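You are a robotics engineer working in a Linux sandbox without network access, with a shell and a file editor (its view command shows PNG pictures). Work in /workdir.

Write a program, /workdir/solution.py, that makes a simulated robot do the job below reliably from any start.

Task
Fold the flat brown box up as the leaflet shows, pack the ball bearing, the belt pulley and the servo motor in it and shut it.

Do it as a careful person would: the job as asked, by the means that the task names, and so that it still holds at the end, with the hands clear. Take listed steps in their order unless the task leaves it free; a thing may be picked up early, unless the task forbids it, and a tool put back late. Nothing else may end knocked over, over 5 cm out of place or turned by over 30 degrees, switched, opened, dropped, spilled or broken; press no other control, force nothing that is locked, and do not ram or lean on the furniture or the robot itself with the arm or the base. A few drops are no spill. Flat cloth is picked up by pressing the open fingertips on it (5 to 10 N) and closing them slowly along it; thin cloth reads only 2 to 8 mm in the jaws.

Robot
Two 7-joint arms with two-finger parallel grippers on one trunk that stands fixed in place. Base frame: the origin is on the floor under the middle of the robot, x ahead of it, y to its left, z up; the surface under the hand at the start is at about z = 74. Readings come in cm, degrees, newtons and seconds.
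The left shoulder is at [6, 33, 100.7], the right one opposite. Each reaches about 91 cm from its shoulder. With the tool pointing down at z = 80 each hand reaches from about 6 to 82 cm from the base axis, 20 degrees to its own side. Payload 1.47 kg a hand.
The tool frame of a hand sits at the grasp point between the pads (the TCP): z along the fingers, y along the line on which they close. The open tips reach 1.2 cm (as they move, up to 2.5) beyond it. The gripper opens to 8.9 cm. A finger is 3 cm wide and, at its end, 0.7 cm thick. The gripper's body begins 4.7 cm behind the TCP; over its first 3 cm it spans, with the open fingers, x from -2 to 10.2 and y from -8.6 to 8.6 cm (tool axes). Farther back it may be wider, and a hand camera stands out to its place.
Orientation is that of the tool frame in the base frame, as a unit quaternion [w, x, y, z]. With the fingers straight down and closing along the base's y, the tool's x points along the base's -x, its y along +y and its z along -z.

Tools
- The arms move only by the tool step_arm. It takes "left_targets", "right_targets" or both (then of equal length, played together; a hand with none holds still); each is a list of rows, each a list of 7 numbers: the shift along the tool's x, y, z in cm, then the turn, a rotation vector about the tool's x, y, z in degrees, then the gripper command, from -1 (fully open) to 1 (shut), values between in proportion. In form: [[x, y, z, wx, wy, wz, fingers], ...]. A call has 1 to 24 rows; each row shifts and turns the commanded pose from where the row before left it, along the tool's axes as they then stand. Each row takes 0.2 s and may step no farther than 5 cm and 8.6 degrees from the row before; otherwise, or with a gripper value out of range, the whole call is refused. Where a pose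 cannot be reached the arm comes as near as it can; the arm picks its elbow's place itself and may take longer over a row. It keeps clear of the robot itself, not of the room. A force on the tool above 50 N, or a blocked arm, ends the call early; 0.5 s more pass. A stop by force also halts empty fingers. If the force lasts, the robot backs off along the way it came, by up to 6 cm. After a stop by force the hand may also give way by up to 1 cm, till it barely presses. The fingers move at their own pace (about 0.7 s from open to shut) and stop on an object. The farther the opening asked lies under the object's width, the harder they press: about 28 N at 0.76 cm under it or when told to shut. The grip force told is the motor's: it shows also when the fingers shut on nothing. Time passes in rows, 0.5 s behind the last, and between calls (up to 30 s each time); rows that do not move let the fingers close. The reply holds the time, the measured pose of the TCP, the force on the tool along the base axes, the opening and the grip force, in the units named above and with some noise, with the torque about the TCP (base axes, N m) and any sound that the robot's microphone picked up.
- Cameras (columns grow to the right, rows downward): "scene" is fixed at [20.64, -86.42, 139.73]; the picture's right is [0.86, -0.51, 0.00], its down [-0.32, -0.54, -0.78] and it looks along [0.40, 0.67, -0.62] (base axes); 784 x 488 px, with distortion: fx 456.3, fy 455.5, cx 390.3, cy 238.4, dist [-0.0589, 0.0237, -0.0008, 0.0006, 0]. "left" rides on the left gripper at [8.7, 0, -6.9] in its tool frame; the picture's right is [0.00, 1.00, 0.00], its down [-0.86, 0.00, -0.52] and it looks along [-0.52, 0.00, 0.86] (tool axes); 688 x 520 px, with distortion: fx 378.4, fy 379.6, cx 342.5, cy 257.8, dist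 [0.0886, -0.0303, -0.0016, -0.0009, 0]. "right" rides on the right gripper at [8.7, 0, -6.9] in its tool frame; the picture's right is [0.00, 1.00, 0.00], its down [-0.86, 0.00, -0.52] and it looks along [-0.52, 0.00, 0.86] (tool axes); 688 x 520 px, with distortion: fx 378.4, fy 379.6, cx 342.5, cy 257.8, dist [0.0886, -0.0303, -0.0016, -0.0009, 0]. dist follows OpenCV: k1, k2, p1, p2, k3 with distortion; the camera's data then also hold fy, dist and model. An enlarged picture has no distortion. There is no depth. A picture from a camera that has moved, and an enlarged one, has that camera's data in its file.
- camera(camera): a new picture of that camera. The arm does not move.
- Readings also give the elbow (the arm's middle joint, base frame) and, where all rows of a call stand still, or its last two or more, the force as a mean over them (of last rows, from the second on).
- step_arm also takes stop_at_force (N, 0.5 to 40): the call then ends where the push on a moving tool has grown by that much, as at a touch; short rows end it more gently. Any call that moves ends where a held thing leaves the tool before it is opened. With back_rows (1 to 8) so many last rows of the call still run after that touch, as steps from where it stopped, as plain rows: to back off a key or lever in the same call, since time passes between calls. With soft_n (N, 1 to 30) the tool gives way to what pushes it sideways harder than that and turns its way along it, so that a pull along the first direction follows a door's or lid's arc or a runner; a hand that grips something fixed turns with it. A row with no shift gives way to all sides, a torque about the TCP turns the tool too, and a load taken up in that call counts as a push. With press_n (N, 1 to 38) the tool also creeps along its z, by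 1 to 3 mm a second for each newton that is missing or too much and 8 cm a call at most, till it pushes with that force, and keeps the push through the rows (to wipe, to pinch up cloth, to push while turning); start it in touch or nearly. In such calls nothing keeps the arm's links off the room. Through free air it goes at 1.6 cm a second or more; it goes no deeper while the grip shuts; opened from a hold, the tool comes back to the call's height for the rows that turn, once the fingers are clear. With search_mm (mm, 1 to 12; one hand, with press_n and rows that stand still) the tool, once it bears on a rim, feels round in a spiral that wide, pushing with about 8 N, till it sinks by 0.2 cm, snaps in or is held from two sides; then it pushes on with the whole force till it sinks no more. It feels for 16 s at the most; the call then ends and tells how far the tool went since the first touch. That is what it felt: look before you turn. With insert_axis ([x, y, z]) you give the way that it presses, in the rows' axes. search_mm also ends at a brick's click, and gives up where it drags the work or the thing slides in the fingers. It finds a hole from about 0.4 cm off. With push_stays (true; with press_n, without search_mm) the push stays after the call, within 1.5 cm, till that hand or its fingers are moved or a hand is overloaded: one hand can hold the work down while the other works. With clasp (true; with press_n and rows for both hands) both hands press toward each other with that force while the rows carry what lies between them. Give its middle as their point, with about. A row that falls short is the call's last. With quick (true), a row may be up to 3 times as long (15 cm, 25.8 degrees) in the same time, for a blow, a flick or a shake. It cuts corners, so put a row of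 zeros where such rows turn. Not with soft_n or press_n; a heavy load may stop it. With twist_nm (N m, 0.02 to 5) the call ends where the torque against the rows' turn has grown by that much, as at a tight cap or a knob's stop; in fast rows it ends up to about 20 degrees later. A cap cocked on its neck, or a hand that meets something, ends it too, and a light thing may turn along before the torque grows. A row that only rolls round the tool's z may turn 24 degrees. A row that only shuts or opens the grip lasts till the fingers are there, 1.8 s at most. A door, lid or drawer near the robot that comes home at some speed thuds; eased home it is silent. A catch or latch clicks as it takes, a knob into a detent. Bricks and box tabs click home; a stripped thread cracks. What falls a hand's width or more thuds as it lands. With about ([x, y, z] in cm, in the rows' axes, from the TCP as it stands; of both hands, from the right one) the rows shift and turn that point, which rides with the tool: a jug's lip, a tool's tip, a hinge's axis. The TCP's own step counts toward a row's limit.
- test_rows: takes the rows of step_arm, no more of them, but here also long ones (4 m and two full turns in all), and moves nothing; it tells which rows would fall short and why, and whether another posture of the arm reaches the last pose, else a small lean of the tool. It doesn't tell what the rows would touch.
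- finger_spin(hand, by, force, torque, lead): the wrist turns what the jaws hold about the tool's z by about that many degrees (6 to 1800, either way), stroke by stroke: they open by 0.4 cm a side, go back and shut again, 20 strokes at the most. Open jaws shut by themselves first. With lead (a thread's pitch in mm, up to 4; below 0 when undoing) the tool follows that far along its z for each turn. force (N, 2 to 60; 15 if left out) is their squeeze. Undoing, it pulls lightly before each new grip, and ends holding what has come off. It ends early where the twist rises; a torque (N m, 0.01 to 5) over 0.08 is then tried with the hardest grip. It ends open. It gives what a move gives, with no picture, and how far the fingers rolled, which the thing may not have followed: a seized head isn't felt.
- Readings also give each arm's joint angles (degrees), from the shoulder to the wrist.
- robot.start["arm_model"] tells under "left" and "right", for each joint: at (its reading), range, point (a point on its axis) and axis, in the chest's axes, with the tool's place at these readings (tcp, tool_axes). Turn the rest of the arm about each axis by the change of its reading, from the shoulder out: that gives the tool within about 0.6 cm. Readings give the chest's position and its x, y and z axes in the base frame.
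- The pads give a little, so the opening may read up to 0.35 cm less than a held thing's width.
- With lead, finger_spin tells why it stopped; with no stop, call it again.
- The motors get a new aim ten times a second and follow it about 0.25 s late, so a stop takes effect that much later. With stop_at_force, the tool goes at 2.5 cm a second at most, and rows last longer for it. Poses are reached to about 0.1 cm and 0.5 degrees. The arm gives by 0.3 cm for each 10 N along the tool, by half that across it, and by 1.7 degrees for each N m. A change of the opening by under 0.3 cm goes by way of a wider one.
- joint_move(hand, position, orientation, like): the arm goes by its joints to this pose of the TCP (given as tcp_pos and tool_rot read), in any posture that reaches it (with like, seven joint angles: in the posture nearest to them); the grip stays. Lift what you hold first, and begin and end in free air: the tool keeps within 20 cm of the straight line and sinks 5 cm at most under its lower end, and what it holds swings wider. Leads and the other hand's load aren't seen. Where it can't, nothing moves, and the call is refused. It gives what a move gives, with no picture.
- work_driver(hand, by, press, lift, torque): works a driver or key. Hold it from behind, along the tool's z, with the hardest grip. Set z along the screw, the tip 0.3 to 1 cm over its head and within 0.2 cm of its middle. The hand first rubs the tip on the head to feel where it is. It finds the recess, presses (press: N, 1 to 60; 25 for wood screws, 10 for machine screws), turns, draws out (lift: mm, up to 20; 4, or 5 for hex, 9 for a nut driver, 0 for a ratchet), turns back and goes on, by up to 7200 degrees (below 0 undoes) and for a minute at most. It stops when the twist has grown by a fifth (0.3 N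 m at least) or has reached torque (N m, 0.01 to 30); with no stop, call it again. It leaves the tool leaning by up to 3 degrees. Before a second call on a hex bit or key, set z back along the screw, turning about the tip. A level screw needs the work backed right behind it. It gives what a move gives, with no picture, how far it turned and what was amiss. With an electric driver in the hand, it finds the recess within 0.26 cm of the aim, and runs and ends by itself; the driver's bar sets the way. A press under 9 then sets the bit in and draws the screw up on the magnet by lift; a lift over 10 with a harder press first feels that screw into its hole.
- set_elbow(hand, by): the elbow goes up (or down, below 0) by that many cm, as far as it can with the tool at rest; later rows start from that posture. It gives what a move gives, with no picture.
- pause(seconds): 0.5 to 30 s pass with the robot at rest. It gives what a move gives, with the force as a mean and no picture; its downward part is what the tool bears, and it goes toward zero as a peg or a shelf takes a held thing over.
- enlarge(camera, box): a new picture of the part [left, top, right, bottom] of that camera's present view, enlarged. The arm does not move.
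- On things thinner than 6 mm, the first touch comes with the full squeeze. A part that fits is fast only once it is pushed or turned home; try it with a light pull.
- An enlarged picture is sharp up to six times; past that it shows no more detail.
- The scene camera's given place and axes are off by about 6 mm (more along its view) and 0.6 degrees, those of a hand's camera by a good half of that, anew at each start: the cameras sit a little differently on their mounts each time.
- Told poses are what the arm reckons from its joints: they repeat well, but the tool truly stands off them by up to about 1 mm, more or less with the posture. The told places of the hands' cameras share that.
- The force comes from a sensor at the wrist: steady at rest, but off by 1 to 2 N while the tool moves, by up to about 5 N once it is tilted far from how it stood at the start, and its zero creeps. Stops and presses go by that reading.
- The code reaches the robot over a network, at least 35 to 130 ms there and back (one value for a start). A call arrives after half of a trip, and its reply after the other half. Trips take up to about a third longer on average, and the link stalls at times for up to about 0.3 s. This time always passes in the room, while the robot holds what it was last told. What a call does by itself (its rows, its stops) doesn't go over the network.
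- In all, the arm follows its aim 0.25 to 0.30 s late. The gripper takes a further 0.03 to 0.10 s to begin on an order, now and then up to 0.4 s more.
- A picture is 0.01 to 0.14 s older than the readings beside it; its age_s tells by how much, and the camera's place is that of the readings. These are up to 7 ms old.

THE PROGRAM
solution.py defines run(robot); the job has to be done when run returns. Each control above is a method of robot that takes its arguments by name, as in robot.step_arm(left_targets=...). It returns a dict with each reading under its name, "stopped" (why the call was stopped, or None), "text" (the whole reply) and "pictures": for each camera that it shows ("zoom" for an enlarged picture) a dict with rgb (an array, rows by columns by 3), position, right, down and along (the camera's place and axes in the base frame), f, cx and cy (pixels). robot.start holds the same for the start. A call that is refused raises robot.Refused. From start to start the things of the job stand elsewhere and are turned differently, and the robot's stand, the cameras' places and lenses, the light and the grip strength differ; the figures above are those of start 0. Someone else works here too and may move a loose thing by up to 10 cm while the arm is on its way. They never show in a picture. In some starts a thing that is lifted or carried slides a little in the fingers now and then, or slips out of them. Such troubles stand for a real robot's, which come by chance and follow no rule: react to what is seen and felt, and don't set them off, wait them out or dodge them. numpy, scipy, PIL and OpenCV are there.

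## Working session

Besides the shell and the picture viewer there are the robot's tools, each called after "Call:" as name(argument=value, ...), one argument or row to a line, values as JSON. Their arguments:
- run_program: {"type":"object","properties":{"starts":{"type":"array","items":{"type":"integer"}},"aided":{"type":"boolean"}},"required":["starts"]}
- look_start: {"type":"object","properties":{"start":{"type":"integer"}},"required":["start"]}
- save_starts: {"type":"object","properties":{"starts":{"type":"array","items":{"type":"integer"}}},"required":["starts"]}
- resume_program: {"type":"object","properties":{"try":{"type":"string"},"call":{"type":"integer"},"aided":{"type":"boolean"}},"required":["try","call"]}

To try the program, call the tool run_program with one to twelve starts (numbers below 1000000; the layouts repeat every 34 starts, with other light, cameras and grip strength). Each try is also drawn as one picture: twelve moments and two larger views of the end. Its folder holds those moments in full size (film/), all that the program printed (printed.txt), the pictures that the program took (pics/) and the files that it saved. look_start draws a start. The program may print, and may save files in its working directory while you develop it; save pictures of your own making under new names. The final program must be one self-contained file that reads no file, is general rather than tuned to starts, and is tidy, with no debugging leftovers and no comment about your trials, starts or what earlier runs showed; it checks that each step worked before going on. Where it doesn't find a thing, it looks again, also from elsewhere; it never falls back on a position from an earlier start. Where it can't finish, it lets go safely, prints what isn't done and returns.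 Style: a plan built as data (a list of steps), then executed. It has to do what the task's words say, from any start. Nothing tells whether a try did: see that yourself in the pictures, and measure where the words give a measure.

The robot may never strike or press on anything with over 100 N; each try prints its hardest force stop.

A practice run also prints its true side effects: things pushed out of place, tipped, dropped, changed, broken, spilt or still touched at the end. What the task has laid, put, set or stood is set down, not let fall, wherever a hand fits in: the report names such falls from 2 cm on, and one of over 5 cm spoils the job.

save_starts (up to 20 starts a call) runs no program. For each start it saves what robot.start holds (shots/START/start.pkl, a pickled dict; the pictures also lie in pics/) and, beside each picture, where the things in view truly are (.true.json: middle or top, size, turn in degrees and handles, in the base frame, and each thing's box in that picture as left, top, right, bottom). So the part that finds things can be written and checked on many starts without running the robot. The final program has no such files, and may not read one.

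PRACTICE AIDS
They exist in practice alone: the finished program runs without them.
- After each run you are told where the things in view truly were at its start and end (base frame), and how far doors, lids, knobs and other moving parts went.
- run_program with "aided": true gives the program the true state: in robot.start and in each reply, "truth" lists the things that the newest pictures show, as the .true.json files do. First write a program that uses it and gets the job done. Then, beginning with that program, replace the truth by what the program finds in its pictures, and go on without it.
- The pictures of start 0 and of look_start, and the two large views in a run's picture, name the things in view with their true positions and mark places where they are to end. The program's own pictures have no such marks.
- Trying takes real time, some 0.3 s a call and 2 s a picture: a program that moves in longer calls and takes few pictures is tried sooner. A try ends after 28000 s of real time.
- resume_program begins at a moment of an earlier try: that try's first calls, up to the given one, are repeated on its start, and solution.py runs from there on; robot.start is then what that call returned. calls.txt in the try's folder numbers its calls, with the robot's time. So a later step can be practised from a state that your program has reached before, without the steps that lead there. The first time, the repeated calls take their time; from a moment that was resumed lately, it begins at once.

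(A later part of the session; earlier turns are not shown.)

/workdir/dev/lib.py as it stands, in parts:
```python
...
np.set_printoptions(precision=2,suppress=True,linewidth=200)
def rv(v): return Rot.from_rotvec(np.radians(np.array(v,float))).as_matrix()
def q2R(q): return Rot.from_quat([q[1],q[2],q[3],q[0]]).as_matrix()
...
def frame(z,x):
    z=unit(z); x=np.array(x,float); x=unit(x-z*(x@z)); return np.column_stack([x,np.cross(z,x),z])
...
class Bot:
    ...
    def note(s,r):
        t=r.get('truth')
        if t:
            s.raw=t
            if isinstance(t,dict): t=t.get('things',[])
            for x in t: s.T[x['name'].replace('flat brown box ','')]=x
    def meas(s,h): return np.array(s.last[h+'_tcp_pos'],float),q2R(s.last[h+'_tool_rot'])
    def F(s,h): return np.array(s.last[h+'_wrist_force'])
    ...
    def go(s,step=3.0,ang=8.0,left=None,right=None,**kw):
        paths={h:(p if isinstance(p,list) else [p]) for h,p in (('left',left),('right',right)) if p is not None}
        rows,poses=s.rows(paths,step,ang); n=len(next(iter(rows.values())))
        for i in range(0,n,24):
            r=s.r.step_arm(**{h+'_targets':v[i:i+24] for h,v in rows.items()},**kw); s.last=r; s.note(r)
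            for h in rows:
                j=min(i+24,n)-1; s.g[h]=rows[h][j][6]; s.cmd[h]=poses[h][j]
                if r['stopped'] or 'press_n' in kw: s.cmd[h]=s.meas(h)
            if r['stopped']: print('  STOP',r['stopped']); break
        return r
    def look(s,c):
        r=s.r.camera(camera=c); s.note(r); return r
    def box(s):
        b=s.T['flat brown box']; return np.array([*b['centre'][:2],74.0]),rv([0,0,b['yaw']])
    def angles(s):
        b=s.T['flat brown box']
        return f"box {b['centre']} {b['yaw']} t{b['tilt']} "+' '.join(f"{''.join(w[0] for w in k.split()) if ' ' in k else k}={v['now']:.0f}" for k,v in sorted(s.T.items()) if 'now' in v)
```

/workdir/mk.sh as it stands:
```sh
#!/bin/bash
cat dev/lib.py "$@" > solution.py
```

View /workdir/runs/005_start4/film.png

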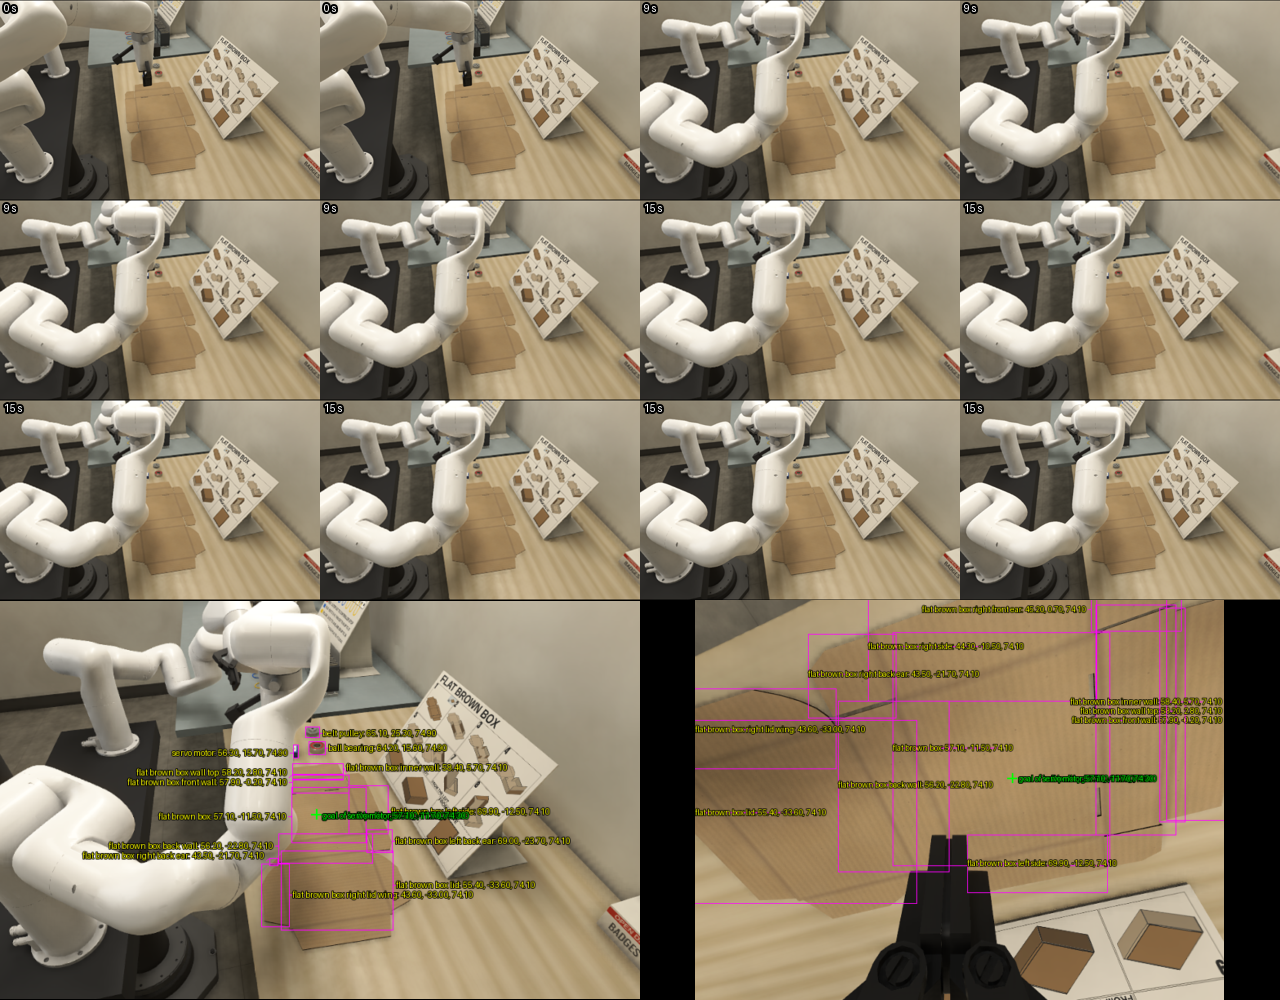

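View /workdir/v/a.png

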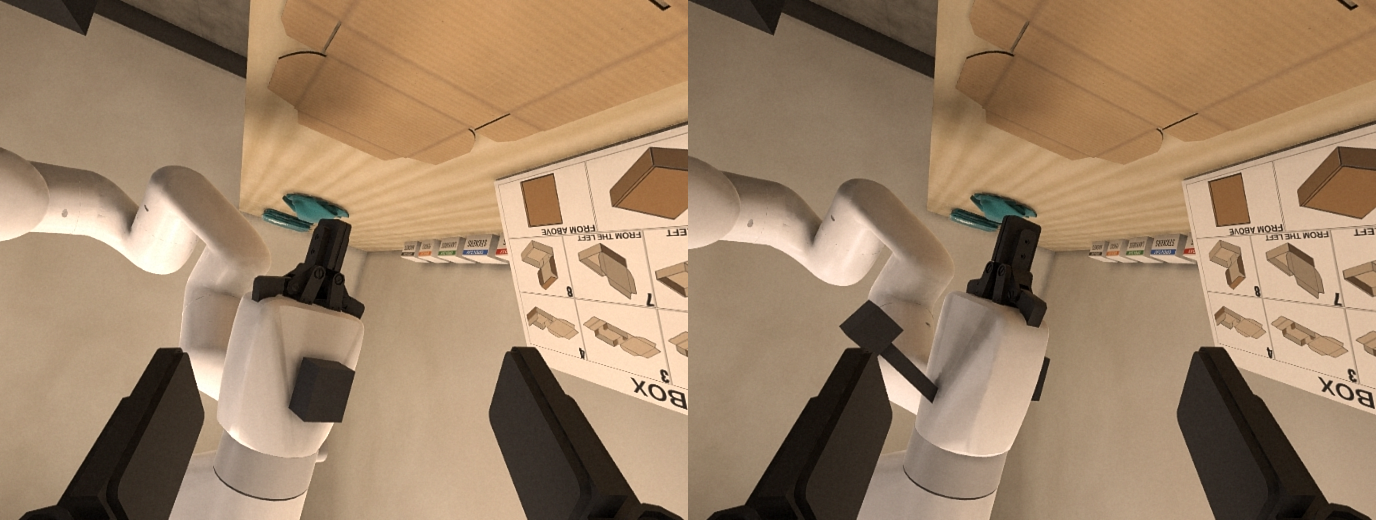

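```bash
cd /workdir; python3 - <<'E'
s=open('dev/lib.py').read()
s=s.replace("if r['stopped'] or 'press_n' in kw: s.cmd[h]=s.meas(h)","if r['stopped'] or 'press_n' in kw or 'out of reach' in r['text']: s.cmd[h]=s.meas(h)")
s=s.replace("            if r['stopped']: print","            if 'out of reach' in r['text']: print('  REACH',[l for l in r['text'].split('\\n') if 'reach' in l])\n            if r['stopped']: print")
open('dev/lib.py','w').write(s)
E
cat > dev/e2.py <<'E'
def run(robot):
    b=Bot(robot); c,B=b.box()
    def P(x,y,z,R,g=1.0):
        Rw=B@R; return (c+B@np.array([x,y,z],float)-2.45*Rw[:,2],Rw,g)
    def tip(h):
        p,R=b.meas(h); return B.T@(p+2.45*R[:,2]-c)
    def rep(t): print(t,'L',tip('left'),B.T@b.F('left'),'R',tip('right'),B.T@b.F('right'),b.angles())
    D=frame([0,0,-1],[1,0,0]); DL=frame([0,0.35,-1],[1,0,0]); DR=frame([0,-0.0,-1],[1,0,0])
    b.go(left=[P(-4,-6,20,DL),P(-4,-6,1.5,DL)],right=[P(16.5,2,20,DR),P(16.5,2,1.5,DR)]); rep('above')
    r=b.go(right=P(16.5,2,-0.6,DR),step=0.15,stop_at_force=3); rep('table'); print(r['text'])
    r=b.go(left=P(-4,-6,-0.6,DL),step=0.15,stop_at_force=3); rep('floor')
    p,R=b.cmd['left']; r=b.go(left=[(p,R)]*8,press_n=15,push_stays=True); rep('press'); print(r['text'])
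    z0=tip('right')[2]
    b.go(right=[P(16.5,2,0.5,DR)]);rep('up')
    r=b.go(right=P(17.8,2,0.5,DR));rep('out')
    r=b.go(right=P(17.8,2,-0.6,DR),step=0.15,stop_at_force=3); rep('table2')
    z0=tip('right')[2]+0.08
    b.go(right=[P(17.8,2,z0,DR)]*3);rep('up')
    r=b.go(right=P(16.0,2,z0,DR),step=0.1,stop_at_force=4); rep('edge')
    x0=tip('right')[0]; L=x0-1.5-10.15-0.05
    def at(a): 
        a=np.radians(a); return P(10.15+1.5+L*np.cos(a),2,z0+L*np.sin(a),DR)
    b.go(right=[at(0)]*3); rep('pre')
    for a in (5,10,20,30,45):
        b.go(right=[at(a-4),at(a-2),at(a),at(a),at(a)]); rep(f'arc{a}')
    b.look('right')
    z=z0+L*np.sin(np.radians(45))-0.5
    for x in (14,13,12,11.8):
        b.go(right=[P(x,2,z,DR)]*4,step=0.5); rep(f'x{x}')
    b.go(right=[P(18,2,z,DR)]*4,step=0.5); rep('released')
    b.last=robot.pause(seconds=5); b.note(b.last); rep('5s')
    b.last=robot.pause(seconds=20); b.note(b.last); rep('25s')
    for x in (10.5,9.5,8.5):
        b.go(right=[P(x,2,z-0.5,DR)]*4,step=0.5); rep(f'x{x}')
        b.go(right=[P(18,2,z-0.5,DR)]*4,step=0.5); rep('released')
    b.last=robot.pause(seconds=20); b.note(b.last); rep('20s')
E
./mk.sh dev/e2.py
```

```text
(no output)
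```

Call:
run_program(
  starts=[4],
  aided=true,
)

```text
start 4: the program ran to its end; ended at 115 s after 30 calls; force stops 0; side effects: spares box is still touched; picture: runs/006_start4/film.png
truly, at the start (base frame, cm): flat brown box middle [57.1, -11.5, 74.1], turned 176.0 degrees; ball bearing middle [64.2, 15.6, 74.9], turned -74.0 degrees; flat brown box inside top [57.1, -11.7, 74.3], turned 176.0 degrees; belt pulley middle [65.1, 25.3, 74.9], turned 76.0 degrees; servo motor middle [56.3, 15.7, 74.9], turned 77.0 degrees; flat brown box back wall middle [56.2, -22.8, 74.1], turned to -0.0 degrees (shut 90.0, open 0.0); flat brown box right back ear middle [43.5, -21.7, 74.1], turned to 0.0 degrees (shut 90.0, open 0.0); flat brown box right side middle [44.3, -10.5, 74.1], turned to 0.0 degrees (shut 90.0, open 0.0); flat brown box lid middle [55.4, -33.6, 74.1], turned to 0.0 degrees (shut 90.0, open 0.0); flat brown box right lid wing middle [43.6, -33.0, 74.1], turned to 0.0 degrees (shut 90.0, open 0.0); flat brown box left back ear middle [69.0, -23.7, 74.1], turned to 0.0 degrees (shut 90.0, open 0.0); flat brown box front wall middle [57.9, -0.2, 74.1], turned to -0.0 degrees (shut 90.0, open 0.0); flat brown box right front ear middle [45.2, 0.7, 74.1], turned to -0.0 degrees (shut 90.0, open 0.0); flat brown box left side middle [69.9, -12.5, 74.1], turned to 0.0 degrees (shut 90.0, open 0.0); flat brown box wall top middle [58.2, 2.8, 74.1], turned to -0.0 degrees (shut 90.0, open 0.0); flat brown box left lid wing middle [67.1, -34.8, 74.1], turned to 0.0 degrees (shut 90.0, open 0.0)
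truly, at the end (base frame, cm): flat brown box middle [57.5, -11.9, 74.1], turned 175.0 degrees; ball bearing middle [64.2, 15.6, 74.9], turned -74.0 degrees; flat brown box inside top [57.5, -12.1, 74.3], turned 175.0 degrees; belt pulley middle [65.1, 25.3, 74.9], turned 76.0 degrees; servo motor middle [56.3, 15.7, 74.9], turned 77.0 degrees; flat brown box front wall middle [58.4, -0.6, 74.1], turned to 0.0 degrees (shut 90.0, open 0.0); flat brown box right side middle [44.7, -10.9, 74.2], turned to 1.0 degrees (shut 90.0, open 0.0); flat brown box wall top middle [58.6, 2.4, 74.2], turned to -0.0 degrees (shut 90.0, open 0.0); flat brown box left front ear middle [71.1, -1.7, 74.2], turned to 0.0 degrees (shut 90.0, open 0.0); flat brown box left side middle [70.3, -12.9, 74.2], turned to 0.0 degrees (shut 90.0, open 0.0); flat brown box inner wall middle [58.8, 5.3, 74.2], turned to -0.0 degrees (shut 90.0, open 0.0); flat brown box right back ear middle [43.8, -22.1, 74.2], turned to 0.1 degrees (shut 90.0, open 0.0); flat brown box right front ear middle [45.6, 0.3, 74.2], turned to 0.0 degrees (shut 90.0, open 0.0); flat brown box back wall middle [56.6, -23.2, 74.1], turned to 0.0 degrees (shut 90.0, open 0.0); flat brown box left back ear middle [69.3, -24.1, 74.2], turned to 0.0 degrees (shut 90.0, open 0.0); flat brown box right lid wing middle [44.0, -33.4, 74.2], turned to 0.0 degrees (shut 90.0, open 0.0)
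truly, parts that move: flat brown box back wall turns from 90 (shut) to 0 (open) degrees: -0 at the start, -0 to -0 on the way, 0 at the end; flat brown box right back ear turns from 90 (shut) to 0 (open) degrees: 0 at the start, 0 to 0.1 on the way, 0.1 at the end; flat brown box right side turns from 90 (shut) to 0 (open) degrees: 0 at the start, 0 to 1.1 on the way, 1 at the end; flat brown box lid turns from 90 (shut) to 0 (open) degrees: 0 at the start, 0 to 0 on the way, 0 at the end; flat brown box right lid wing turns from 90 (shut) to 0 (open) degrees: 0 at the start, 0 to 0 on the way, 0 at the end; flat brown box left back ear turns from 90 (shut) to 0 (open) degrees: 0 at the start, 0 to 0.1 on the way, 0 at the end; flat brown box front wall turns from 90 (shut) to 0 (open) degrees: -0 at the start, -0 to -0 on the way, 0 at the end; flat brown box right front ear turns from 90 (shut) to 0 (open) degrees: -0 at the start, -0 to 0.1 on the way, 0 at the end
  2.01  3.1 ] [-0.11  0.19 -0.1 ] box [57.5, -11.8, 74.1] 175.0 t0 bw=0 fw=0 iw=-0 lbe=0 lfe=0 llw=0 ls=0 lid=0 rbe=0 rfe=0 rlw=0 rs=1 wt=-0
x12 L [-4.46 -5.48  0.41] [ 2.57 -2.33 14.4 ] R [11.97  1.96  3.14] [-0.2  -0.01  0.  ] box [57.5, -11.8, 74.1] 175.0 t0 bw=0 fw=0 iw=-0 lbe=0 lfe=0 llw=0 ls=0 lid=0 rbe=0 rfe=0 rlw=0 rs=1 wt=-0
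x11.8 L [-4.46 -5.48  0.41] [ 2.68 -2.42 14.5 ] R [11.8   2.01  3.15] [-0.01  0.1  -0.1 ] box [57.5, -11.8, 74.1] 175.0 t0 bw=0 fw=0 iw=-0 lbe=0 lfe=0 llw=0 ls=0 lid=0 rbe=0 rfe=0 rlw=0 rs=1 wt=-0
released L [-4.47 -5.49  0.41] [ 2.45 -2.03 14.3 ] R [18.05  2.    3.09] [-0.3  -0.02  0.1 ] box [57.5, -11.9, 74.1] 175.0 t0 bw=0 fw=0 iw=-0 lbe=0 lfe=0 llw=0 ls=0 lid=0 rbe=0 rfe=0 rlw=0 rs=1 wt=-0
5s L [-4.47 -5.48  0.41] [ 2.14 -1.96 14.6 ] R [18.05  2.    3.09] [-0.21  0.19  0.  ] box [57.5, -11.9, 74.1] 175.0 t0 bw=0 fw=0 iw=-0 lbe=0 lfe=0 llw=0 ls=0 lid=0 rbe=0 rfe=0 rlw=0 rs=1 wt=-0
25s L [-4.47 -5.45  0.39] [ 1.71 -1.48 14.  ] R [18.05  2.    3.09] [-0.29 -0.12  0.  ] box [57.5, -11.9, 74.1] 175.0 t0 bw=0 fw=0 iw=-0 lbe=0 lfe=0 llw=0 ls=0 lid=0 rbe=0 rfe=0 rlw=0 rs=1 wt=-0
x10.5 L [-4.47 -5.45  0.38] [ 3.32 -2.98 16.1 ] R [10.51  1.98  2.61] [-0.01  0.2   0.1 ] box [57.5, -11.9, 74.1] 175.0 t0 bw=0 fw=0 iw=-0 lbe=0 lfe=0 llw=0 ls=0 lid=0 rbe=0 rfe=0 rlw=0 rs=1 wt=-0
released L [-4.48 -5.44  0.39] [ 1.45 -2.1  15.2 ] R [18.    2.    2.63] [-0.22  0.29  0.3 ] box [57.5, -11.9, 74.1] 175.0 t0 bw=0 fw=0 iw=-0 lbe=0 lfe=0 llw=0 ls=0 lid=0 rbe=0 rfe=0 rlw=0 rs=1 wt=-0
x9.5 L [-4.48 -5.44  0.39] [ 1.24 -1.92 14.9 ] R [9.52 2.   2.64] [-0.01  0.1   0.1 ] box [57.5, -11.9, 74.1] 175.0 t0 bw=0 fw=0 iw=-0 lbe=0 lfe=0 llw=0 ls=0 lid=0 rbe=0 rfe=0 rlw=0 rs=1 wt=-0
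released L [-4.48 -5.42  0.39] [ 1.24 -2.02 15.  ] R [18.01  2.02  2.61] [-0.01  0.2   0.2 ] box [57.5, -11.9, 74.1] 175.0 t0 bw=0 fw=0 iw=-0 lbe=0 lfe=0 llw=0 ls=0 lid=0 rbe=0 rfe=0 rlw=0 rs=1 wt=-0
x8.5 L [-4.48 -5.42  0.39] [ 0.82 -1.65 15.  ] R [8.49 2.04 2.62] [-0.01  0.1   0.2 ] box [57.5, -11.9, 74.1] 175.0 t0 bw=0 fw=0 iw=-0 lbe=0 lfe=0 llw=0 ls=0 lid=0 rbe=0 rfe=0 rlw=0 rs=1 wt=-0
released L [-4.48 -5.41  0.39] [ 1.11 -1.53 15.2 ] R [18.01  1.99  2.59] [-0.21  0.09  0.1 ] box [57.5, -11.9, 74.1] 175.0 t0 bw=0 fw=0 iw=-0 lbe=0 lfe=0 llw=0 ls=0 lid=0 rbe=0 rfe=0 rlw=0 rs=1 wt=-0
20s L [-4.48 -5.4   0.39] [ 0.8  -1.35 14.7 ] R [18.01  1.99  2.59] [-0.11  0.09  0.  ] box [57.5, -11.9, 74.1] 175.0 t0 bw=0 fw=0 iw=-0 lbe=0 lfe=0 llw=0 ls=0 lid=0 rbe=0 rfe=0 rlw=0 rs=1 wt=-0
```

```bash
cd /workdir; grep -v '^left_\|^right_\|^chest\|joints allow' runs/006_start4/printed.txt | cut -c1-230 | sed 's/bw=.*rs=/rs=/' | head -32; cat runs/006_start4/calls.txt | head -20
```

```text
above L [-4.15 -5.9   1.7 ] [0.55 0.74 0.5 ] R [16.55  2.    1.6 ] [-0.21  0.09  0.2 ] box [57.1, -11.5, 74.1] 176.0 t0 rs=0 wt=-0
  STOP stopped in row 11 (right hand): the force on the tool changed by as much as was asked; the commanded pose now lies on the row's line, as far along as the tool got
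table L [-3.99 -5.91  1.55] [ 0.75  0.75 -0.1 ] R [16.54  1.99  0.3 ] [-0.19 -0.21  0.5 ] box [57.1, -11.5, 74.2] 176.0 t0 rs=-0 wt=-0
time: 7.1
stopped in row 11 (right hand): the force on the tool changed by as much as was asked; the commanded pose now lies on the row's line, as far along as the tool got
  STOP stopped in row 10 (left hand): the force on the tool changed by as much as was asked; the commanded pose now lies on the row's line, as far along as the tool got
floor L [-4.01 -5.93  0.5 ] [0.25 0.72 1.  ] R [16.54  2.01  0.3 ] [0.09 0.11 0.2 ] box [57.1, -11.5, 74.1] 176.0 t0 rs=-0 wt=-0
press L [-4.38 -5.57  0.39] [ 4.36 -3.6  14.4 ] R [16.56  2.    0.31] [-0.11  0.19  0.  ] box [57.4, -11.8, 74.1] 175.0 t0 rs=0 wt=-0
time: 12.0
up L [-4.38 -5.56  0.39] [ 3.86 -3.64 14.3 ] R [16.48  1.99  0.57] [-0.11  0.09 -0.1 ] box [57.4, -11.8, 74.1] 175.0 t0 rs=0 wt=-0
out L [-4.38 -5.56  0.39] [ 3.93 -3.13 14.1 ] R [17.82  2.05  0.45] [-0.4  -0.03 -0.1 ] box [57.4, -11.8, 74.1] 175.0 t0 rs=0 wt=-0
  STOP stopped in row 6 (right hand): the force on the tool changed by as much as was asked; the commanded pose now lies on the row's line, as far along as the tool got
table2 L [-4.38 -5.55  0.39] [ 4.15 -3.42 14.1 ] R [17.83  2.01  0.01] [-0.21  0.19  0.  ] box [57.4, -11.8, 74.1] 175.0 t0 rs=0 wt=-0
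up L [-4.39 -5.56  0.39] [ 4.15 -3.42 14.3 ] R [17.78  2.03  0.05] [-0.11  0.09  0.  ] box [57.4, -11.8, 74.1] 175.0 t0 rs=0 wt=-0
  STOP stopped in row 16 (right hand): the force on the tool changed by as much as was asked; the commanded pose now lies on the row's line, as far along as the tool got
edge L [-4.44 -5.53  0.39] [ 2.98 -2.5  13.6 ] R [16.63  2.01  0.03] [-0.3  -0.02  0.1 ] box [57.4, -11.8, 74.1] 175.0 t0 rs=0 wt=-0
pre L [-4.44 -5.52  0.4 ] [ 2.68 -2.52 14.5 ] R [16.61  2.01  0.14] [ 1.1  -0.02 -0.1 ] box [57.4, -11.8, 74.1] 175.0 t0 rs=0 wt=-0
arc5 L [-4.45 -5.51  0.41] [ 2.36 -2.14 14.5 ] R [16.57  1.95  0.6 ] [-0.21  0.19 -0.1 ] box [57.4, -11.8, 74.1] 175.0 t0 rs=1 wt=-0
arc10 L [-4.45 -5.5   0.41] [ 2.36 -2.24 14.2 ] R [16.48  1.95  1.04] [-0.11  0.09 -0.1 ] box [57.4, -11.8, 74.1] 175.0 t0 rs=1 wt=-0
arc20 L [-4.45 -5.5   0.41] [ 2.45 -2.13 14.4 ] R [16.26  1.99  1.83] [-0.11  0.09 -0.2 ] box [57.4, -11.8, 74.1] 175.0 t0 rs=1 wt=-0
arc30 L [-4.46 -5.5   0.41] [ 2.26 -2.15 14.5 ] R [15.9   1.98  2.58] [ 0.   0.  -0.1] box [57.4, -11.8, 74.1] 175.0 t0 rs=1 wt=-0
arc45 L [-4.46 -5.5   0.41] [ 2.14 -1.96 14.6 ] R [15.15  2.    3.61] [-0.1  -0.01  0.  ] box [57.5, -11.8, 74.1] 175.0 t0 rs=1 wt=-0
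x14 L [-4.46 -5.49  0.41] [ 2.98 -2.5  14.6 ] R [14.01  2.01  3.1 ] [0.09 0.11 0.  ] box [57.5, -11.8, 74.1] 175.0 t0 rs=1 wt=-0
x13 L [-4.46 -5.49  0.41] [ 2.67 -2.32 14.6 ] R [13.01  2.01  3.1 ] [-0.11  0.19 -0.1 ] box [57.5, -11.8, 74.1] 175.0 t0 rs=1 wt=-0
x12 L [-4.46 -5.48  0.41] [ 2.57 -2.33 14.4 ] R [11.97  1.96  3.14] [-0.2  -0.01  0.  ] box [57.5, -11.8, 74.1] 175.0 t0 rs=1 wt=-0
x11.8 L [-4.46 -5.48  0.41] [ 2.68 -2.42 14.5 ] R [11.8   2.01  3.15] [-0.01  0.1  -0.1 ] box [57.5, -11.8, 74.1] 175.0 t0 rs=1 wt=-0
released L [-4.47 -5.49  0.41] [ 2.45 -2.03 14.3 ] R [18.05  2.    3.09] [-0.3  -0.02  0.1 ] box [57.5, -11.9, 74.1] 175.0 t0 rs=1 wt=-0
5s L [-4.47 -5.48  0.41] [ 2.14 -1.96 14.6 ] R [18.05  2.    3.09] [-0.21  0.19  0.  ] box [57.5, -11.9, 74.1] 175.0 t0 rs=1 wt=-0
25s L [-4.47 -5.45  0.39] [ 1.71 -1.48 14.  ] R [18.05  2.    3.09] [-0.29 -0.12  0.  ] box [57.5, -11.9, 74.1] 175.0 t0 rs=1 wt=-0
x10.5 L [-4.47 -5.45  0.38] [ 3.32 -2.98 16.1 ] R [10.51  1.98  2.61] [-0.01  0.2   0.1 ] box [57.5, -11.9, 74.1] 175.0 t0 rs=1 wt=-0
released L [-4.48 -5.44  0.39] [ 1.45 -2.1  15.2 ] R [18.    2.    2.63] [-0.22  0.29  0.3 ] box [57.5, -11.9, 74.1] 175.0 t0 rs=1 wt=-0
x9.5 L [-4.48 -5.44  0.39] [ 1.24 -1.92 14.9 ] R [9.52 2.   2.64] [-0.01  0.1   0.1 ] box [57.5, -11.9, 74.1] 175.0 t0 rs=1 wt=-0
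1 4.5 s step_arm
2 7.1 s step_arm
3 9.7 s step_arm
4 12.0 s step_arm
5 12.8 s step_arm
6 13.6 s step_arm
7 15.4 s step_arm
8 16.7 s step_arm
9 20.4 s step_arm
10 21.6 s step_arm
11 23.4 s step_arm
12 25.0 s step_arm
13 26.6 s step_arm
14 28.3 s step_arm
15 29.9 s step_arm
16 30.0 s camera
17 31.8 s step_arm
18 33.5 s step_arm
19 35.1 s step_arm
20 36.5 s step_arm
```

```bash
cd /workdir; cat >> dev/lib.py <<'E'
class X:
    """experiment helper in the box frame"""
    def __init__(s,robot):
        s.b=Bot(robot); s.c,s.B=s.b.box(); s.robot=robot
    def sync(s): s.c,s.B=s.b.box()
    def P(s,x,y,z,R,g=1.0,off=2.45):
        Rw=s.B@R; return (s.c+s.B@np.array([x,y,z],float)-off*Rw[:,2],Rw,g)
    def tip(s,h,off=2.45):
        p,R=s.b.meas(h); return s.B.T@(p+off*R[:,2]-s.c)
    def ang(s,n): return s.b.T[n]['now']
    def rep(s,t,*names):
        b=s.b; bx=b.T['flat brown box']
        a=' '.join(f"{''.join(w[0] for w in k.split()) if ' ' in k else k}={v['now']:.0f}" for k,v in sorted(b.T.items()) if 'now' in v and abs(v['now'])>0.9)
        print(f"{t} t={b.last['time']} L",s.tip('left'),s.B.T@b.F('left'),'R',s.tip('right'),s.B.T@b.F('right'),'box',s.B.T@(bx['centre']-s.c),bx['yaw'],bx['tilt'],a)
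    def wait(s,t):
        s.b.last=s.robot.pause(seconds=t); s.b.note(s.b.last)
E
sed -i "s/print('  STOP',r\['stopped'\])/print('  STOP',r['stopped'][:75])/" dev/lib.py
cat > dev/e3.py <<'E'
def run(robot):
    x=X(robot); b=x.b; P=x.P; rep=x.rep
    DL=frame([0,0.35,-1],[1,0,0]); DR=frame([0,0,-1],[1,0,0])
    b.go(left=[P(-4,-6,20,DL),P(-4,-6,1.5,DL)],right=[P(18,2,20,DR),P(18,2,1.0,DR)])
    r=b.go(left=P(-4,-6,-0.6,DL),step=0.15,stop_at_force=3)
    z=x.tip('left')[2]
    b.go(left=[P(-4,-6,z-0.5,DL)]*4); rep('hold')
    ok=False
    for nm,DR,half,pre in (('narrow',frame([0,0,-1],[1,0,0]),1.5,0.2),('narrow tilt',frame([-0.0,0,-1],[1,0,0]),1.5,0.35),('wide',frame([0,0,-1],[0,-1,0]),0.7,0.2),('wide',frame([0,0,-1],[0,-1,0]),0.7,0.35)):
        x.sync()
        b.go(right=[P(18,5,3,DR),P(16.2+half,5,0.5,DR)])
        r=b.go(right=P(16.2+half,5,-0.6,DR),step=0.15,stop_at_force=3); rep('table '+nm)
        z0=x.tip('right')[2]+0.03
        r=b.go(right=P(15+half,5,z0,DR),step=0.1,stop_at_force=4); rep('edge')
        x0=x.tip('right')[0]; L=x0-half-10.15-pre
        def at(a): 
            a=np.radians(a); return P(10.15+half+L*np.cos(a),5,z0+L*np.sin(a),DR)
        b.go(right=[at(0)]*3); rep('pre')
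        for a in (2,5,10,20,30,45):
            b.go(right=[at(a-2),at(a-1),at(a),at(a),at(a)]); rep(f'arc{a}')
            if a>4 and x.ang('right side')<2: break
        else:
            ok=True; break
    if not ok: return
    b.look('right')
    z=z0+L*np.sin(np.radians(45))-0.5
    for v in (12.5,11.5,10.5,10.3):
        b.go(right=[P(v+half,5,z,DR)]*4,step=0.5); rep(f'x{v}')
    b.go(right=[P(18,5,z,DR)]*4,step=0.5); rep('released')
    x.wait(5); rep('5s')
    x.wait(20); rep('25s')
    for v in (9,8,7):
        b.go(right=[P(v+half,5,z-0.5,DR)]*4,step=0.5); rep(f'x{v}')
        b.go(right=[P(18,5,z-0.5,DR)]*4,step=0.5); rep('released')
    x.wait(20); rep('20s')
E
./mk.sh dev/e3.py
```

```text
(no output)
```

Call:
run_program(
  starts=[4],
  aided=true,
)

```text
start 4: the program ran to its end; ended at 51 s after 27 calls; force stops 0; side effects: spares box is still touched; picture: runs/007_start4/film.png
truly, at the start (base frame, cm): flat brown box middle [57.1, -11.5, 74.1], turned 176.0 degrees; ball bearing middle [64.2, 15.6, 74.9], turned -74.0 degrees; flat brown box inside top [57.1, -11.7, 74.3], turned 176.0 degrees; belt pulley middle [65.1, 25.3, 74.9], turned 76.0 degrees; servo motor middle [56.3, 15.7, 74.9], turned 77.0 degrees; flat brown box back wall middle [56.2, -22.8, 74.1], turned to -0.0 degrees (shut 90.0, open 0.0); flat brown box right back ear middle [43.5, -21.7, 74.1], turned to 0.0 degrees (shut 90.0, open 0.0); flat brown box right side middle [44.3, -10.5, 74.1], turned to 0.0 degrees (shut 90.0, open 0.0); flat brown box lid middle [55.4, -33.6, 74.1], turned to 0.0 degrees (shut 90.0, open 0.0); flat brown box right lid wing middle [43.6, -33.0, 74.1], turned to 0.0 degrees (shut 90.0, open 0.0); flat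 brown box left back ear middle [69.0, -23.7, 74.1], turned to 0.0 degrees (shut 90.0, open 0.0); flat brown box front wall middle [57.9, -0.2, 74.1], turned to -0.0 degrees (shut 90.0, open 0.0); flat brown box right front ear middle [45.2, 0.7, 74.1], turned to -0.0 degrees (shut 90.0, open 0.0); flat brown box left side middle [69.9, -12.5, 74.1], turned to 0.0 degrees (shut 90.0, open 0.0); flat brown box wall top middle [58.2, 2.8, 74.1], turned to -0.0 degrees (shut 90.0, open 0.0); flat brown box left lid wing middle [67.1, -34.8, 74.1], turned to 0.0 degrees (shut 90.0, open 0.0)
truly, at the end (base frame, cm): flat brown box middle [58.8, -11.6, 74.2], turned 176.0 degrees; ball bearing middle [64.2, 15.6, 74.9], turned -74.0 degrees; flat brown box inside top [58.8, -11.8, 74.3], turned 176.0 degrees; belt pulley middle [65.1, 25.3, 74.9], turned 76.0 degrees; servo motor middle [56.3, 15.7, 74.9], turned 77.0 degrees; flat brown box front wall middle [59.6, -0.3, 74.2], turned to 0.0 degrees (shut 90.0, open 0.0); flat brown box right side middle [46.0, -10.7, 74.1], turned to -0.0 degrees (shut 90.0, open 0.0); flat brown box right back ear middle [45.2, -21.9, 74.2], turned to 0.1 degrees (shut 90.0, open 0.0); flat brown box wall top middle [59.8, 2.7, 74.2], turned to -0.0 degrees (shut 90.0, open 0.0); flat brown box inner wall middle [60.0, 5.6, 74.2], turned to -0.0 degrees (shut 90.0, open 0.0); flat brown box left front ear middle [72.4, -1.3, 74.2], turned to 0.0 degrees (shut 90.0, open 0.0); flat brown box left side middle [71.6, -12.5, 74.2], turned to 0.0 degrees (shut 90.0, open 0.0); flat brown box right front ear middle [46.8, 0.5, 74.2], turned to 0.0 degrees (shut 90.0, open 0.0); flat brown box back wall middle [58.0, -22.9, 74.2], turned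 to 0.0 degrees (shut 90.0, open 0.0); flat brown box right lid wing middle [45.5, -33.2, 74.2], turned to 0.0 degrees (shut 90.0, open 0.0); flat brown box left back ear middle [70.8, -23.7, 74.2], turned to 0.0 degrees (shut 90.0, open 0.0)
truly, parts that move: flat brown box back wall turns from 90 (shut) to 0 (open) degrees: -0 at the start, -0 to -0 on the way, 0 at the end; flat brown box right back ear turns from 90 (shut) to 0 (open) degrees: 0 at the start, 0 to 0.1 on the way, 0.1 at the end; flat brown box right side turns from 90 (shut) to 0 (open) degrees: 0 at the start, 0 to 0 on the way, -0 at the end; flat brown box lid turns from 90 (shut) to 0 (open) degrees: 0 at the start, 0 to 0 on the way, 0 at the end; flat brown box right lid wing turns from 90 (shut) to 0 (open) degrees: 0 at the start, 0 to 0 on the way, 0 at the end; flat brown box left back ear turns from 90 (shut) to 0 (open) degrees: 0 at the start, 0 to 0 on the way, 0 at the end; flat brown box front wall turns from 90 (shut) to 0 (open) degrees: -0 at the start, -0 to -0 on the way, 0 at the end; flat brown box right front ear turns from 90 (shut) to 0 (open) degrees: -0 at the start, -0 to -0 on the way, 0 at the end
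.33 0.1 ] box [-0.2  -0.01  0.2 ] 176.0 0 
arc2 t=17.0 L [-4.1  -5.94  0.54] [0.96 0.67 0.3 ] R [16.75  5.03  0.21] [-0.2  -0.01  0.  ] box [-0.2  -0.01  0.2 ] 176.0 0 
arc5 t=18.6 L [-4.11 -5.94  0.54] [0.84 0.96 0.1 ] R [16.77  5.02  0.44] [-0.19 -0.11 -0.1 ] box [-0.2  -0.01  0.1 ] 176.0 0 
  STOP stopped in row 6 (right hand): the force on the tool changed by as much as 
table narrow tilt t=21.5 L [-3.91 -5.93  0.54] [0.86 0.56 0.4 ] R [17.68  5.08  0.01] [-0.21  0.19 -0.1 ] box [0.  0.  0.1] 176.0 0 
  STOP stopped in row 8 (right hand): the force on the tool changed by as much as 
edge t=23.8 L [-3.91 -5.93  0.54] [0.86 0.66 0.4 ] R [17.04  4.92  0.02] [-0.21  0.19  0.1 ] box [0.  0.  0.1] 176.0 0 
pre t=25.0 L [-3.91 -5.93  0.54] [0.88 0.36 0.1 ] R [16.75  5.07 -0.01] [-0.11  0.19 -0.1 ] box [-0.2  -0.01  0.2 ] 176.0 0 
arc2 t=26.6 L [-3.91 -5.93  0.54] [0.77 0.45 0.1 ] R [16.78  5.06  0.23] [-0.11  0.09 -0.1 ] box [-0.2  -0.01  0.2 ] 176.0 0 
arc5 t=28.2 L [-3.91 -5.93  0.54] [0.77 0.45 0.2 ] R [16.67  5.08  0.42] [-0.1  -0.01  0.  ] box [-0.31  0.08  0.1 ] 176.0 0 
  STOP stopped in row 6 (right hand): the force on the tool changed by as much as 
table wide t=33.3 L [-3.6  -6.01  0.54] [0.66 0.55 0.  ] R [16.89  5.03  0.  ] [-0.02  0.3   0.6 ] box [0.  0.  0.1] 176.0 0 
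edge t=36.3 L [-3.6  -6.01  0.54] [0.74 0.85 0.1 ] R [15.79  5.03  0.04] [0.09 0.21 0.1 ] box [-0.3  -0.02  0.2 ] 176.0 0 
pre t=37.5 L [-3.6  -6.01  0.55] [0.58 0.34 0.  ] R [15.64  5.02 -0.01] [0.68 0.25 1.9 ] box [-0.5  -0.03  0.2 ] 176.0 0 
arc2 t=39.1 L [-3.6  -6.01  0.54] [0.56 0.54 0.  ] R [15.63  5.03  0.08] [-0.11  0.09 -0.1 ] box [-0.5  -0.03  0.2 ] 176.0 0 
arc5 t=40.8 L [-3.6  -6.01  0.54] [0.85 0.76 0.3 ] R [15.61  5.03  0.39] [-0.32  0.28 -0.1 ] box [-0.5  -0.03  0.2 ] 176.0 0 
  STOP stopped in row 5 (right hand): the force on the tool changed by as much as 
table wide t=43.7 L [-3.09 -5.97  0.54] [0.54 0.84 0.2 ] R [16.98  5.02 -0.01] [-0.01  0.1   0.3 ] box [0.  0.  0.2] 176.0 0 
edge t=46.9 L [-3.1  -5.97  0.54] [0.44 0.83 0.1 ] R [15.63  5.04  0.04] [0.29 0.12 0.8 ] box [-0.5  -0.03  0.1 ] 176.0 0 
pre t=48.1 L [-3.09 -5.97  0.55] [0.55 0.74 0.4 ] R [15.26  5.    0.2 ] [2.49 0.17 5.3 ] box [-0.7  -0.05  0.2 ] 176.0 0 
arc2 t=49.8 L [-3.09 -5.97  0.55] [0.55 0.74 0.2 ] R [15.23  5.01  0.21] [2.29 0.16 4.4 ] box [-0.7  -0.05  0.2 ] 176.0 0 
arc5 t=51.4 L [-3.1  -5.97  0.54] [0.64 0.85 0.  ] R [15.16  5.07  0.39] [-0.11  0.19  0.  ] box [-0.7  -0.05  0.2 ] 176.0 0
```

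```bash
cd /workdir; cat $(ls -d runs/*/ | tail -1)printed.txt | grep -v STOP
```

```text
hold t=8.6 L [-4.09 -5.92  0.44] [ 2.35 -0.64  6.7 ] R [18.04  2.05  1.1 ] [ 0.1   0.01 -0.1 ] box [0.  0.  0.1] 176.0 0 
table narrow t=11.7 L [-4.1  -5.93  0.52] [0.54 0.94 1.3 ] R [17.78  5.03  0.01] [-0.01  0.2   0.7 ] box [0.  0.  0.1] 176.0 0 
edge t=14.1 L [-4.1  -5.95  0.53] [0.24 0.82 0.6 ] R [16.96  5.04  0.01] [-0.2  -0.01  0.  ] box [-0.1  -0.01  0.2 ] 176.0 0 
pre t=15.3 L [-4.11 -5.94  0.54] [0.44 0.83 0.2 ] R [16.78  4.99  0.01] [0.48 0.33 0.1 ] box [-0.2  -0.01  0.2 ] 176.0 0 
arc2 t=17.0 L [-4.1  -5.94  0.54] [0.96 0.67 0.3 ] R [16.75  5.03  0.21] [-0.2  -0.01  0.  ] box [-0.2  -0.01  0.2 ] 176.0 0 
arc5 t=18.6 L [-4.11 -5.94  0.54] [0.84 0.96 0.1 ] R [16.77  5.02  0.44] [-0.19 -0.11 -0.1 ] box [-0.2  -0.01  0.1 ] 176.0 0 
table narrow tilt t=21.5 L [-3.91 -5.93  0.54] [0.86 0.56 0.4 ] R [17.68  5.08  0.01] [-0.21  0.19 -0.1 ] box [0.  0.  0.1] 176.0 0 
edge t=23.8 L [-3.91 -5.93  0.54] [0.86 0.66 0.4 ] R [17.04  4.92  0.02] [-0.21  0.19  0.1 ] box [0.  0.  0.1] 176.0 0 
pre t=25.0 L [-3.91 -5.93  0.54] [0.88 0.36 0.1 ] R [16.75  5.07 -0.01] [-0.11  0.19 -0.1 ] box [-0.2  -0.01  0.2 ] 176.0 0 
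arc2 t=26.6 L [-3.91 -5.93  0.54] [0.77 0.45 0.1 ] R [16.78  5.06  0.23] [-0.11  0.09 -0.1 ] box [-0.2  -0.01  0.2 ] 176.0 0 
arc5 t=28.2 L [-3.91 -5.93  0.54] [0.77 0.45 0.2 ] R [16.67  5.08  0.42] [-0.1  -0.01  0.  ] box [-0.31  0.08  0.1 ] 176.0 0 
table wide t=33.3 L [-3.6  -6.01  0.54] [0.66 0.55 0.  ] R [16.89  5.03  0.  ] [-0.02  0.3   0.6 ] box [0.  0.  0.1] 176.0 0 
edge t=36.3 L [-3.6  -6.01  0.54] [0.74 0.85 0.1 ] R [15.79  5.03  0.04] [0.09 0.21 0.1 ] box [-0.3  -0.02  0.2 ] 176.0 0 
pre t=37.5 L [-3.6  -6.01  0.55] [0.58 0.34 0.  ] R [15.64  5.02 -0.01] [0.68 0.25 1.9 ] box [-0.5  -0.03  0.2 ] 176.0 0 
arc2 t=39.1 L [-3.6  -6.01  0.54] [0.56 0.54 0.  ] R [15.63  5.03  0.08] [-0.11  0.09 -0.1 ] box [-0.5  -0.03  0.2 ] 176.0 0 
arc5 t=40.8 L [-3.6  -6.01  0.54] [0.85 0.76 0.3 ] R [15.61  5.03  0.39] [-0.32  0.28 -0.1 ] box [-0.5  -0.03  0.2 ] 176.0 0 
table wide t=43.7 L [-3.09 -5.97  0.54] [0.54 0.84 0.2 ] R [16.98  5.02 -0.01] [-0.01  0.1   0.3 ] box [0.  0.  0.2] 176.0 0 
edge t=46.9 L [-3.1  -5.97  0.54] [0.44 0.83 0.1 ] R [15.63  5.04  0.04] [0.29 0.12 0.8 ] box [-0.5  -0.03  0.1 ] 176.0 0 
pre t=48.1 L [-3.09 -5.97  0.55] [0.55 0.74 0.4 ] R [15.26  5.    0.2 ] [2.49 0.17 5.3 ] box [-0.7  -0.05  0.2 ] 176.0 0 
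arc2 t=49.8 L [-3.09 -5.97  0.55] [0.55 0.74 0.2 ] R [15.23  5.01  0.21] [2.29 0.16 4.4 ] box [-0.7  -0.05  0.2 ] 176.0 0 
arc5 t=51.4 L [-3.1  -5.97  0.54] [0.64 0.85 0.  ] R [15.16  5.07  0.39] [-0.11  0.19  0.  ] box [-0.7  -0.05  0.2 ] 176.0 0 
```

```bash
cd /workdir; python3 - <<'E'
s=open('dev/lib.py').read()
s=s.replace("def rv(v)","_log=open('log.txt','w')\ndef print(*a): _log.write(' '.join(str(x) for x in a)+'\\n'); _log.flush()\ndef rv(v)",1)
s+='''    def hold(s,h,n=15):
        b=s.b; p,R=b.cmd[h]
        return b.go(**{h:[(p,R)]*6},press_n=n,push_stays=True,insert_axis=[float(v) for v in R.T@[0,0,-1]])
'''
open('dev/lib.py','w').write(s)
s=open('dev/e3.py').read()
s=s.replace("b.go(left=[P(-4,-6,z-0.5,DL)]*4); rep('hold')","x.hold('left',20); rep('hold')")
s=s.replace("('narrow tilt',frame([-0.0,0,-1],[1,0,0]),1.5,0.35),","")
open('dev/e3.py','w').write(s)
E
./mk.sh dev/e3.py; cat > lg <<'E'
#!/bin/bash
d=$(ls -d /workdir/runs/*/ | tail -${1:-1} | head -1); echo $d; cat $(find $d -name log.txt) | grep -v 'STOP.*as much'
E
chmod +x lg
```

```text
(no output)
```

Call:
run_program(
  starts=[4],
  aided=true,
)

```text
start 4: the program ran to its end; ended at 37 s after 21 calls; force stops 0; side effects: spares box is still touched; picture: runs/008_start4/film.png
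truly, at the start (base frame, cm): flat brown box middle [57.1, -11.5, 74.1], turned 176.0 degrees; ball bearing middle [64.2, 15.6, 74.9], turned -74.0 degrees; flat brown box inside top [57.1, -11.7, 74.3], turned 176.0 degrees; belt pulley middle [65.1, 25.3, 74.9], turned 76.0 degrees; servo motor middle [56.3, 15.7, 74.9], turned 77.0 degrees; flat brown box back wall middle [56.2, -22.8, 74.1], turned to -0.0 degrees (shut 90.0, open 0.0); flat brown box right back ear middle [43.5, -21.7, 74.1], turned to 0.0 degrees (shut 90.0, open 0.0); flat brown box right side middle [44.3, -10.5, 74.1], turned to 0.0 degrees (shut 90.0, open 0.0); flat brown box lid middle [55.4, -33.6, 74.1], turned to 0.0 degrees (shut 90.0, open 0.0); flat brown box right lid wing middle [43.6, -33.0, 74.1], turned to 0.0 degrees (shut 90.0, open 0.0); flat brown box left back ear middle [69.0, -23.7, 74.1], turned to 0.0 degrees (shut 90.0, open 0.0); flat brown box front wall middle [57.9, -0.2, 74.1], turned to -0.0 degrees (shut 90.0, open 0.0); flat brown box right front ear middle [45.2, 0.7, 74.1], turned to -0.0 degrees (shut 90.0, open 0.0); flat brown box left side middle [69.9, -12.5, 74.1], turned to 0.0 degrees (shut 90.0, open 0.0); flat brown box wall top middle [58.2, 2.8, 74.1], turned to -0.0 degrees (shut 90.0, open 0.0); flat brown box left lid wing middle [67.1, -34.8, 74.1], turned to 0.0 degrees (shut 90.0, open 0.0)
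truly, at the end (base frame, cm): flat brown box middle [57.3, -11.7, 74.1], turned 175.0 degrees; ball bearing middle [64.2, 15.6, 74.9], turned -74.0 degrees; flat brown box inside top [57.3, -11.8, 74.3], turned 175.0 degrees; belt pulley middle [65.1, 25.3, 74.9], turned 76.0 degrees; servo motor middle [56.3, 15.7, 74.9], turned 77.0 degrees; flat brown box front wall middle [58.2, -0.4, 74.1], turned to 0.0 degrees (shut 90.0, open 0.0); flat brown box right side middle [44.6, -10.6, 74.2], turned to 0.0 degrees (shut 90.0, open 0.0); flat brown box right back ear middle [43.7, -21.9, 74.2], turned to 0.0 degrees (shut 90.0, open 0.0); flat brown box wall top middle [58.5, 2.6, 74.2], turned to -0.0 degrees (shut 90.0, open 0.0); flat brown box left front ear middle [71.0, -1.5, 74.2], turned to 0.0 degrees (shut 90.0, open 0.0); flat brown box left side middle [70.1, -12.7, 74.1], turned to 0.0 degrees (shut 90.0, open 0.0); flat brown box inner wall middle [58.7, 5.5, 74.2], turned to -0.0 degrees (shut 90.0, open 0.0); flat brown box right front ear middle [45.5, 0.6, 74.2], turned to 0.0 degrees (shut 90.0, open 0.0); flat brown box back wall middle [56.4, -23.0, 74.1], turned to 0.0 degrees (shut 90.0, open 0.0); flat brown box right lid wing middle [43.8, -33.1, 74.2], turned to 0.0 degrees (shut 90.0, open 0.0); flat brown box left back ear middle [69.2, -23.9, 74.2], turned to 0.0 degrees (shut 90.0, open 0.0)
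truly, parts that move: flat brown box back wall turns from 90 (shut) to 0 (open) degrees: -0 at the start, -0 to -0 on the way, 0 at the end; flat brown box right back ear turns from 90 (shut) to 0 (open) degrees: 0 at the start, 0 to 0 on the way, 0 at the end; flat brown box right side turns from 90 (shut) to 0 (open) degrees: 0 at the start, 0 to 0 on the way, 0 at the end; flat brown box lid turns from 90 (shut) to 0 (open) degrees: 0 at the start, 0 to 0 on the way, 0 at the end; flat brown box right lid wing turns from 90 (shut) to 0 (open) degrees: 0 at the start, 0 to 0 on the way, 0 at the end; flat brown box left back ear turns from 90 (shut) to 0 (open) degrees: 0 at the start, 0 to 0 on the way, 0 at the end; flat brown box front wall turns from 90 (shut) to 0 (open) degrees: -0 at the start, -0 to -0 on the way, 0 at the end; flat brown box right front ear turns from 90 (shut) to 0 (open) degrees: -0 at the start, -0 to -0 on the way, 0 at the end
```

```bash
cd /workdir; ./lg
```

```text
/workdir/runs/008_start4/
hold t=9.0 L [-4.31 -5.81  0.39] [ 7.29 -2.5  19.4 ] R [18.05  2.05  1.12] [-0.11  0.09  0.1 ] box [-0.21  0.09  0.1 ] 175.0 0 
table narrow t=12.0 L [-4.02 -5.96  0.39] [ 6.84 -2.41 19.3 ] R [17.81  5.07  0.03] [-0.32  0.17  0.1 ] box [0.  0.  0.1] 175.0 0 
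edge t=13.3 L [-4.02 -5.96  0.39] [ 7.01 -2.1  19.6 ] R [17.71  5.07  0.01] [-0.5  -0.04 -0.1 ] box [0.  0.  0.1] 175.0 0 
pre t=14.5 L [-4.03 -5.95  0.39] [ 6.41 -2.15 19.3 ] R [17.39  4.94  0.07] [ 0.   0.  -0.1] box [0.  0.  0.1] 175.0 0 
arc2 t=16.2 L [-4.04 -5.95  0.39] [ 6.4  -2.05 19.1 ] R [17.39  5.03  0.24] [-0.11  0.09 -0.1 ] box [0.  0.  0.1] 175.0 0 
arc5 t=17.8 L [-4.04 -5.94  0.39] [ 6.2  -1.97 19.4 ] R [17.38  5.04  0.55] [-0.01  0.1   0.  ] box [0.  0.  0.1] 175.0 0 
table wide t=22.7 L [-4.06 -5.93  0.39] [ 5.48 -1.83 18.9 ] R [16.8   5.01 -0.01] [-0.03  0.3   0.2 ] box [0.  0.  0.1] 175.0 0 
edge t=24.2 L [-4.06 -5.93  0.39] [ 5.47 -1.73 18.6 ] R [16.62  4.93 -0.01] [-0.22  0.18  0.1 ] box [-0.01  0.1   0.1 ] 175.0 0 
pre t=25.4 L [-4.08 -5.94  0.4 ] [ 5.69 -1.91 18.7 ] R [16.48  5.05  0.03] [-0.11  0.09 -0.1 ] box [-0.01  0.1   0.1 ] 175.0 0 
arc2 t=27.1 L [-4.08 -5.94  0.4 ] [ 5.47 -1.73 18.8 ] R [16.46  5.09  0.19] [-0.21  0.08 -0.1 ] box [-0.01  0.1   0.1 ] 175.0 0 
arc5 t=28.7 L [-4.09 -5.93  0.4 ] [ 5.37 -1.74 18.8 ] R [16.42  5.08  0.46] [-0.02  0.2   0.  ] box [-0.01  0.1   0.1 ] 175.0 0 
table wide t=31.5 L [-4.08 -6.03  0.4 ] [ 5.6  -2.02 19.8 ] R [16.94  5.   -0.01] [-0.03  0.3   0.2 ] box [0.  0.  0.1] 175.0 0 
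edge t=32.8 L [-4.09 -6.04  0.4 ] [ 5.19 -1.96 19.8 ] R [16.77  5.04  0.04] [-0.21  0.08  0.  ] box [0.  0.  0.1] 175.0 0 
pre t=34.0 L [-4.09 -6.04  0.4 ] [ 5.07 -1.76 19.9 ] R [16.48  5.   -0.03] [1.49 1.33 3.4 ] box [0.  0.  0.1] 175.0 0 
arc2 t=35.7 L [-4.09 -6.03  0.4 ] [ 5.07 -1.76 19.7 ] R [16.4  5.   0.1] [-0.12  0.19  0.1 ] box [0.  0.  0.1] 175.0 0 
arc5 t=37.3 L [-4.1  -6.03  0.4 ] [ 4.89 -1.98 19.8 ] R [16.4   5.02  0.44] [-0.22  0.18 -0.1 ] box [0.  0.  0.1] 175.0 0 
```

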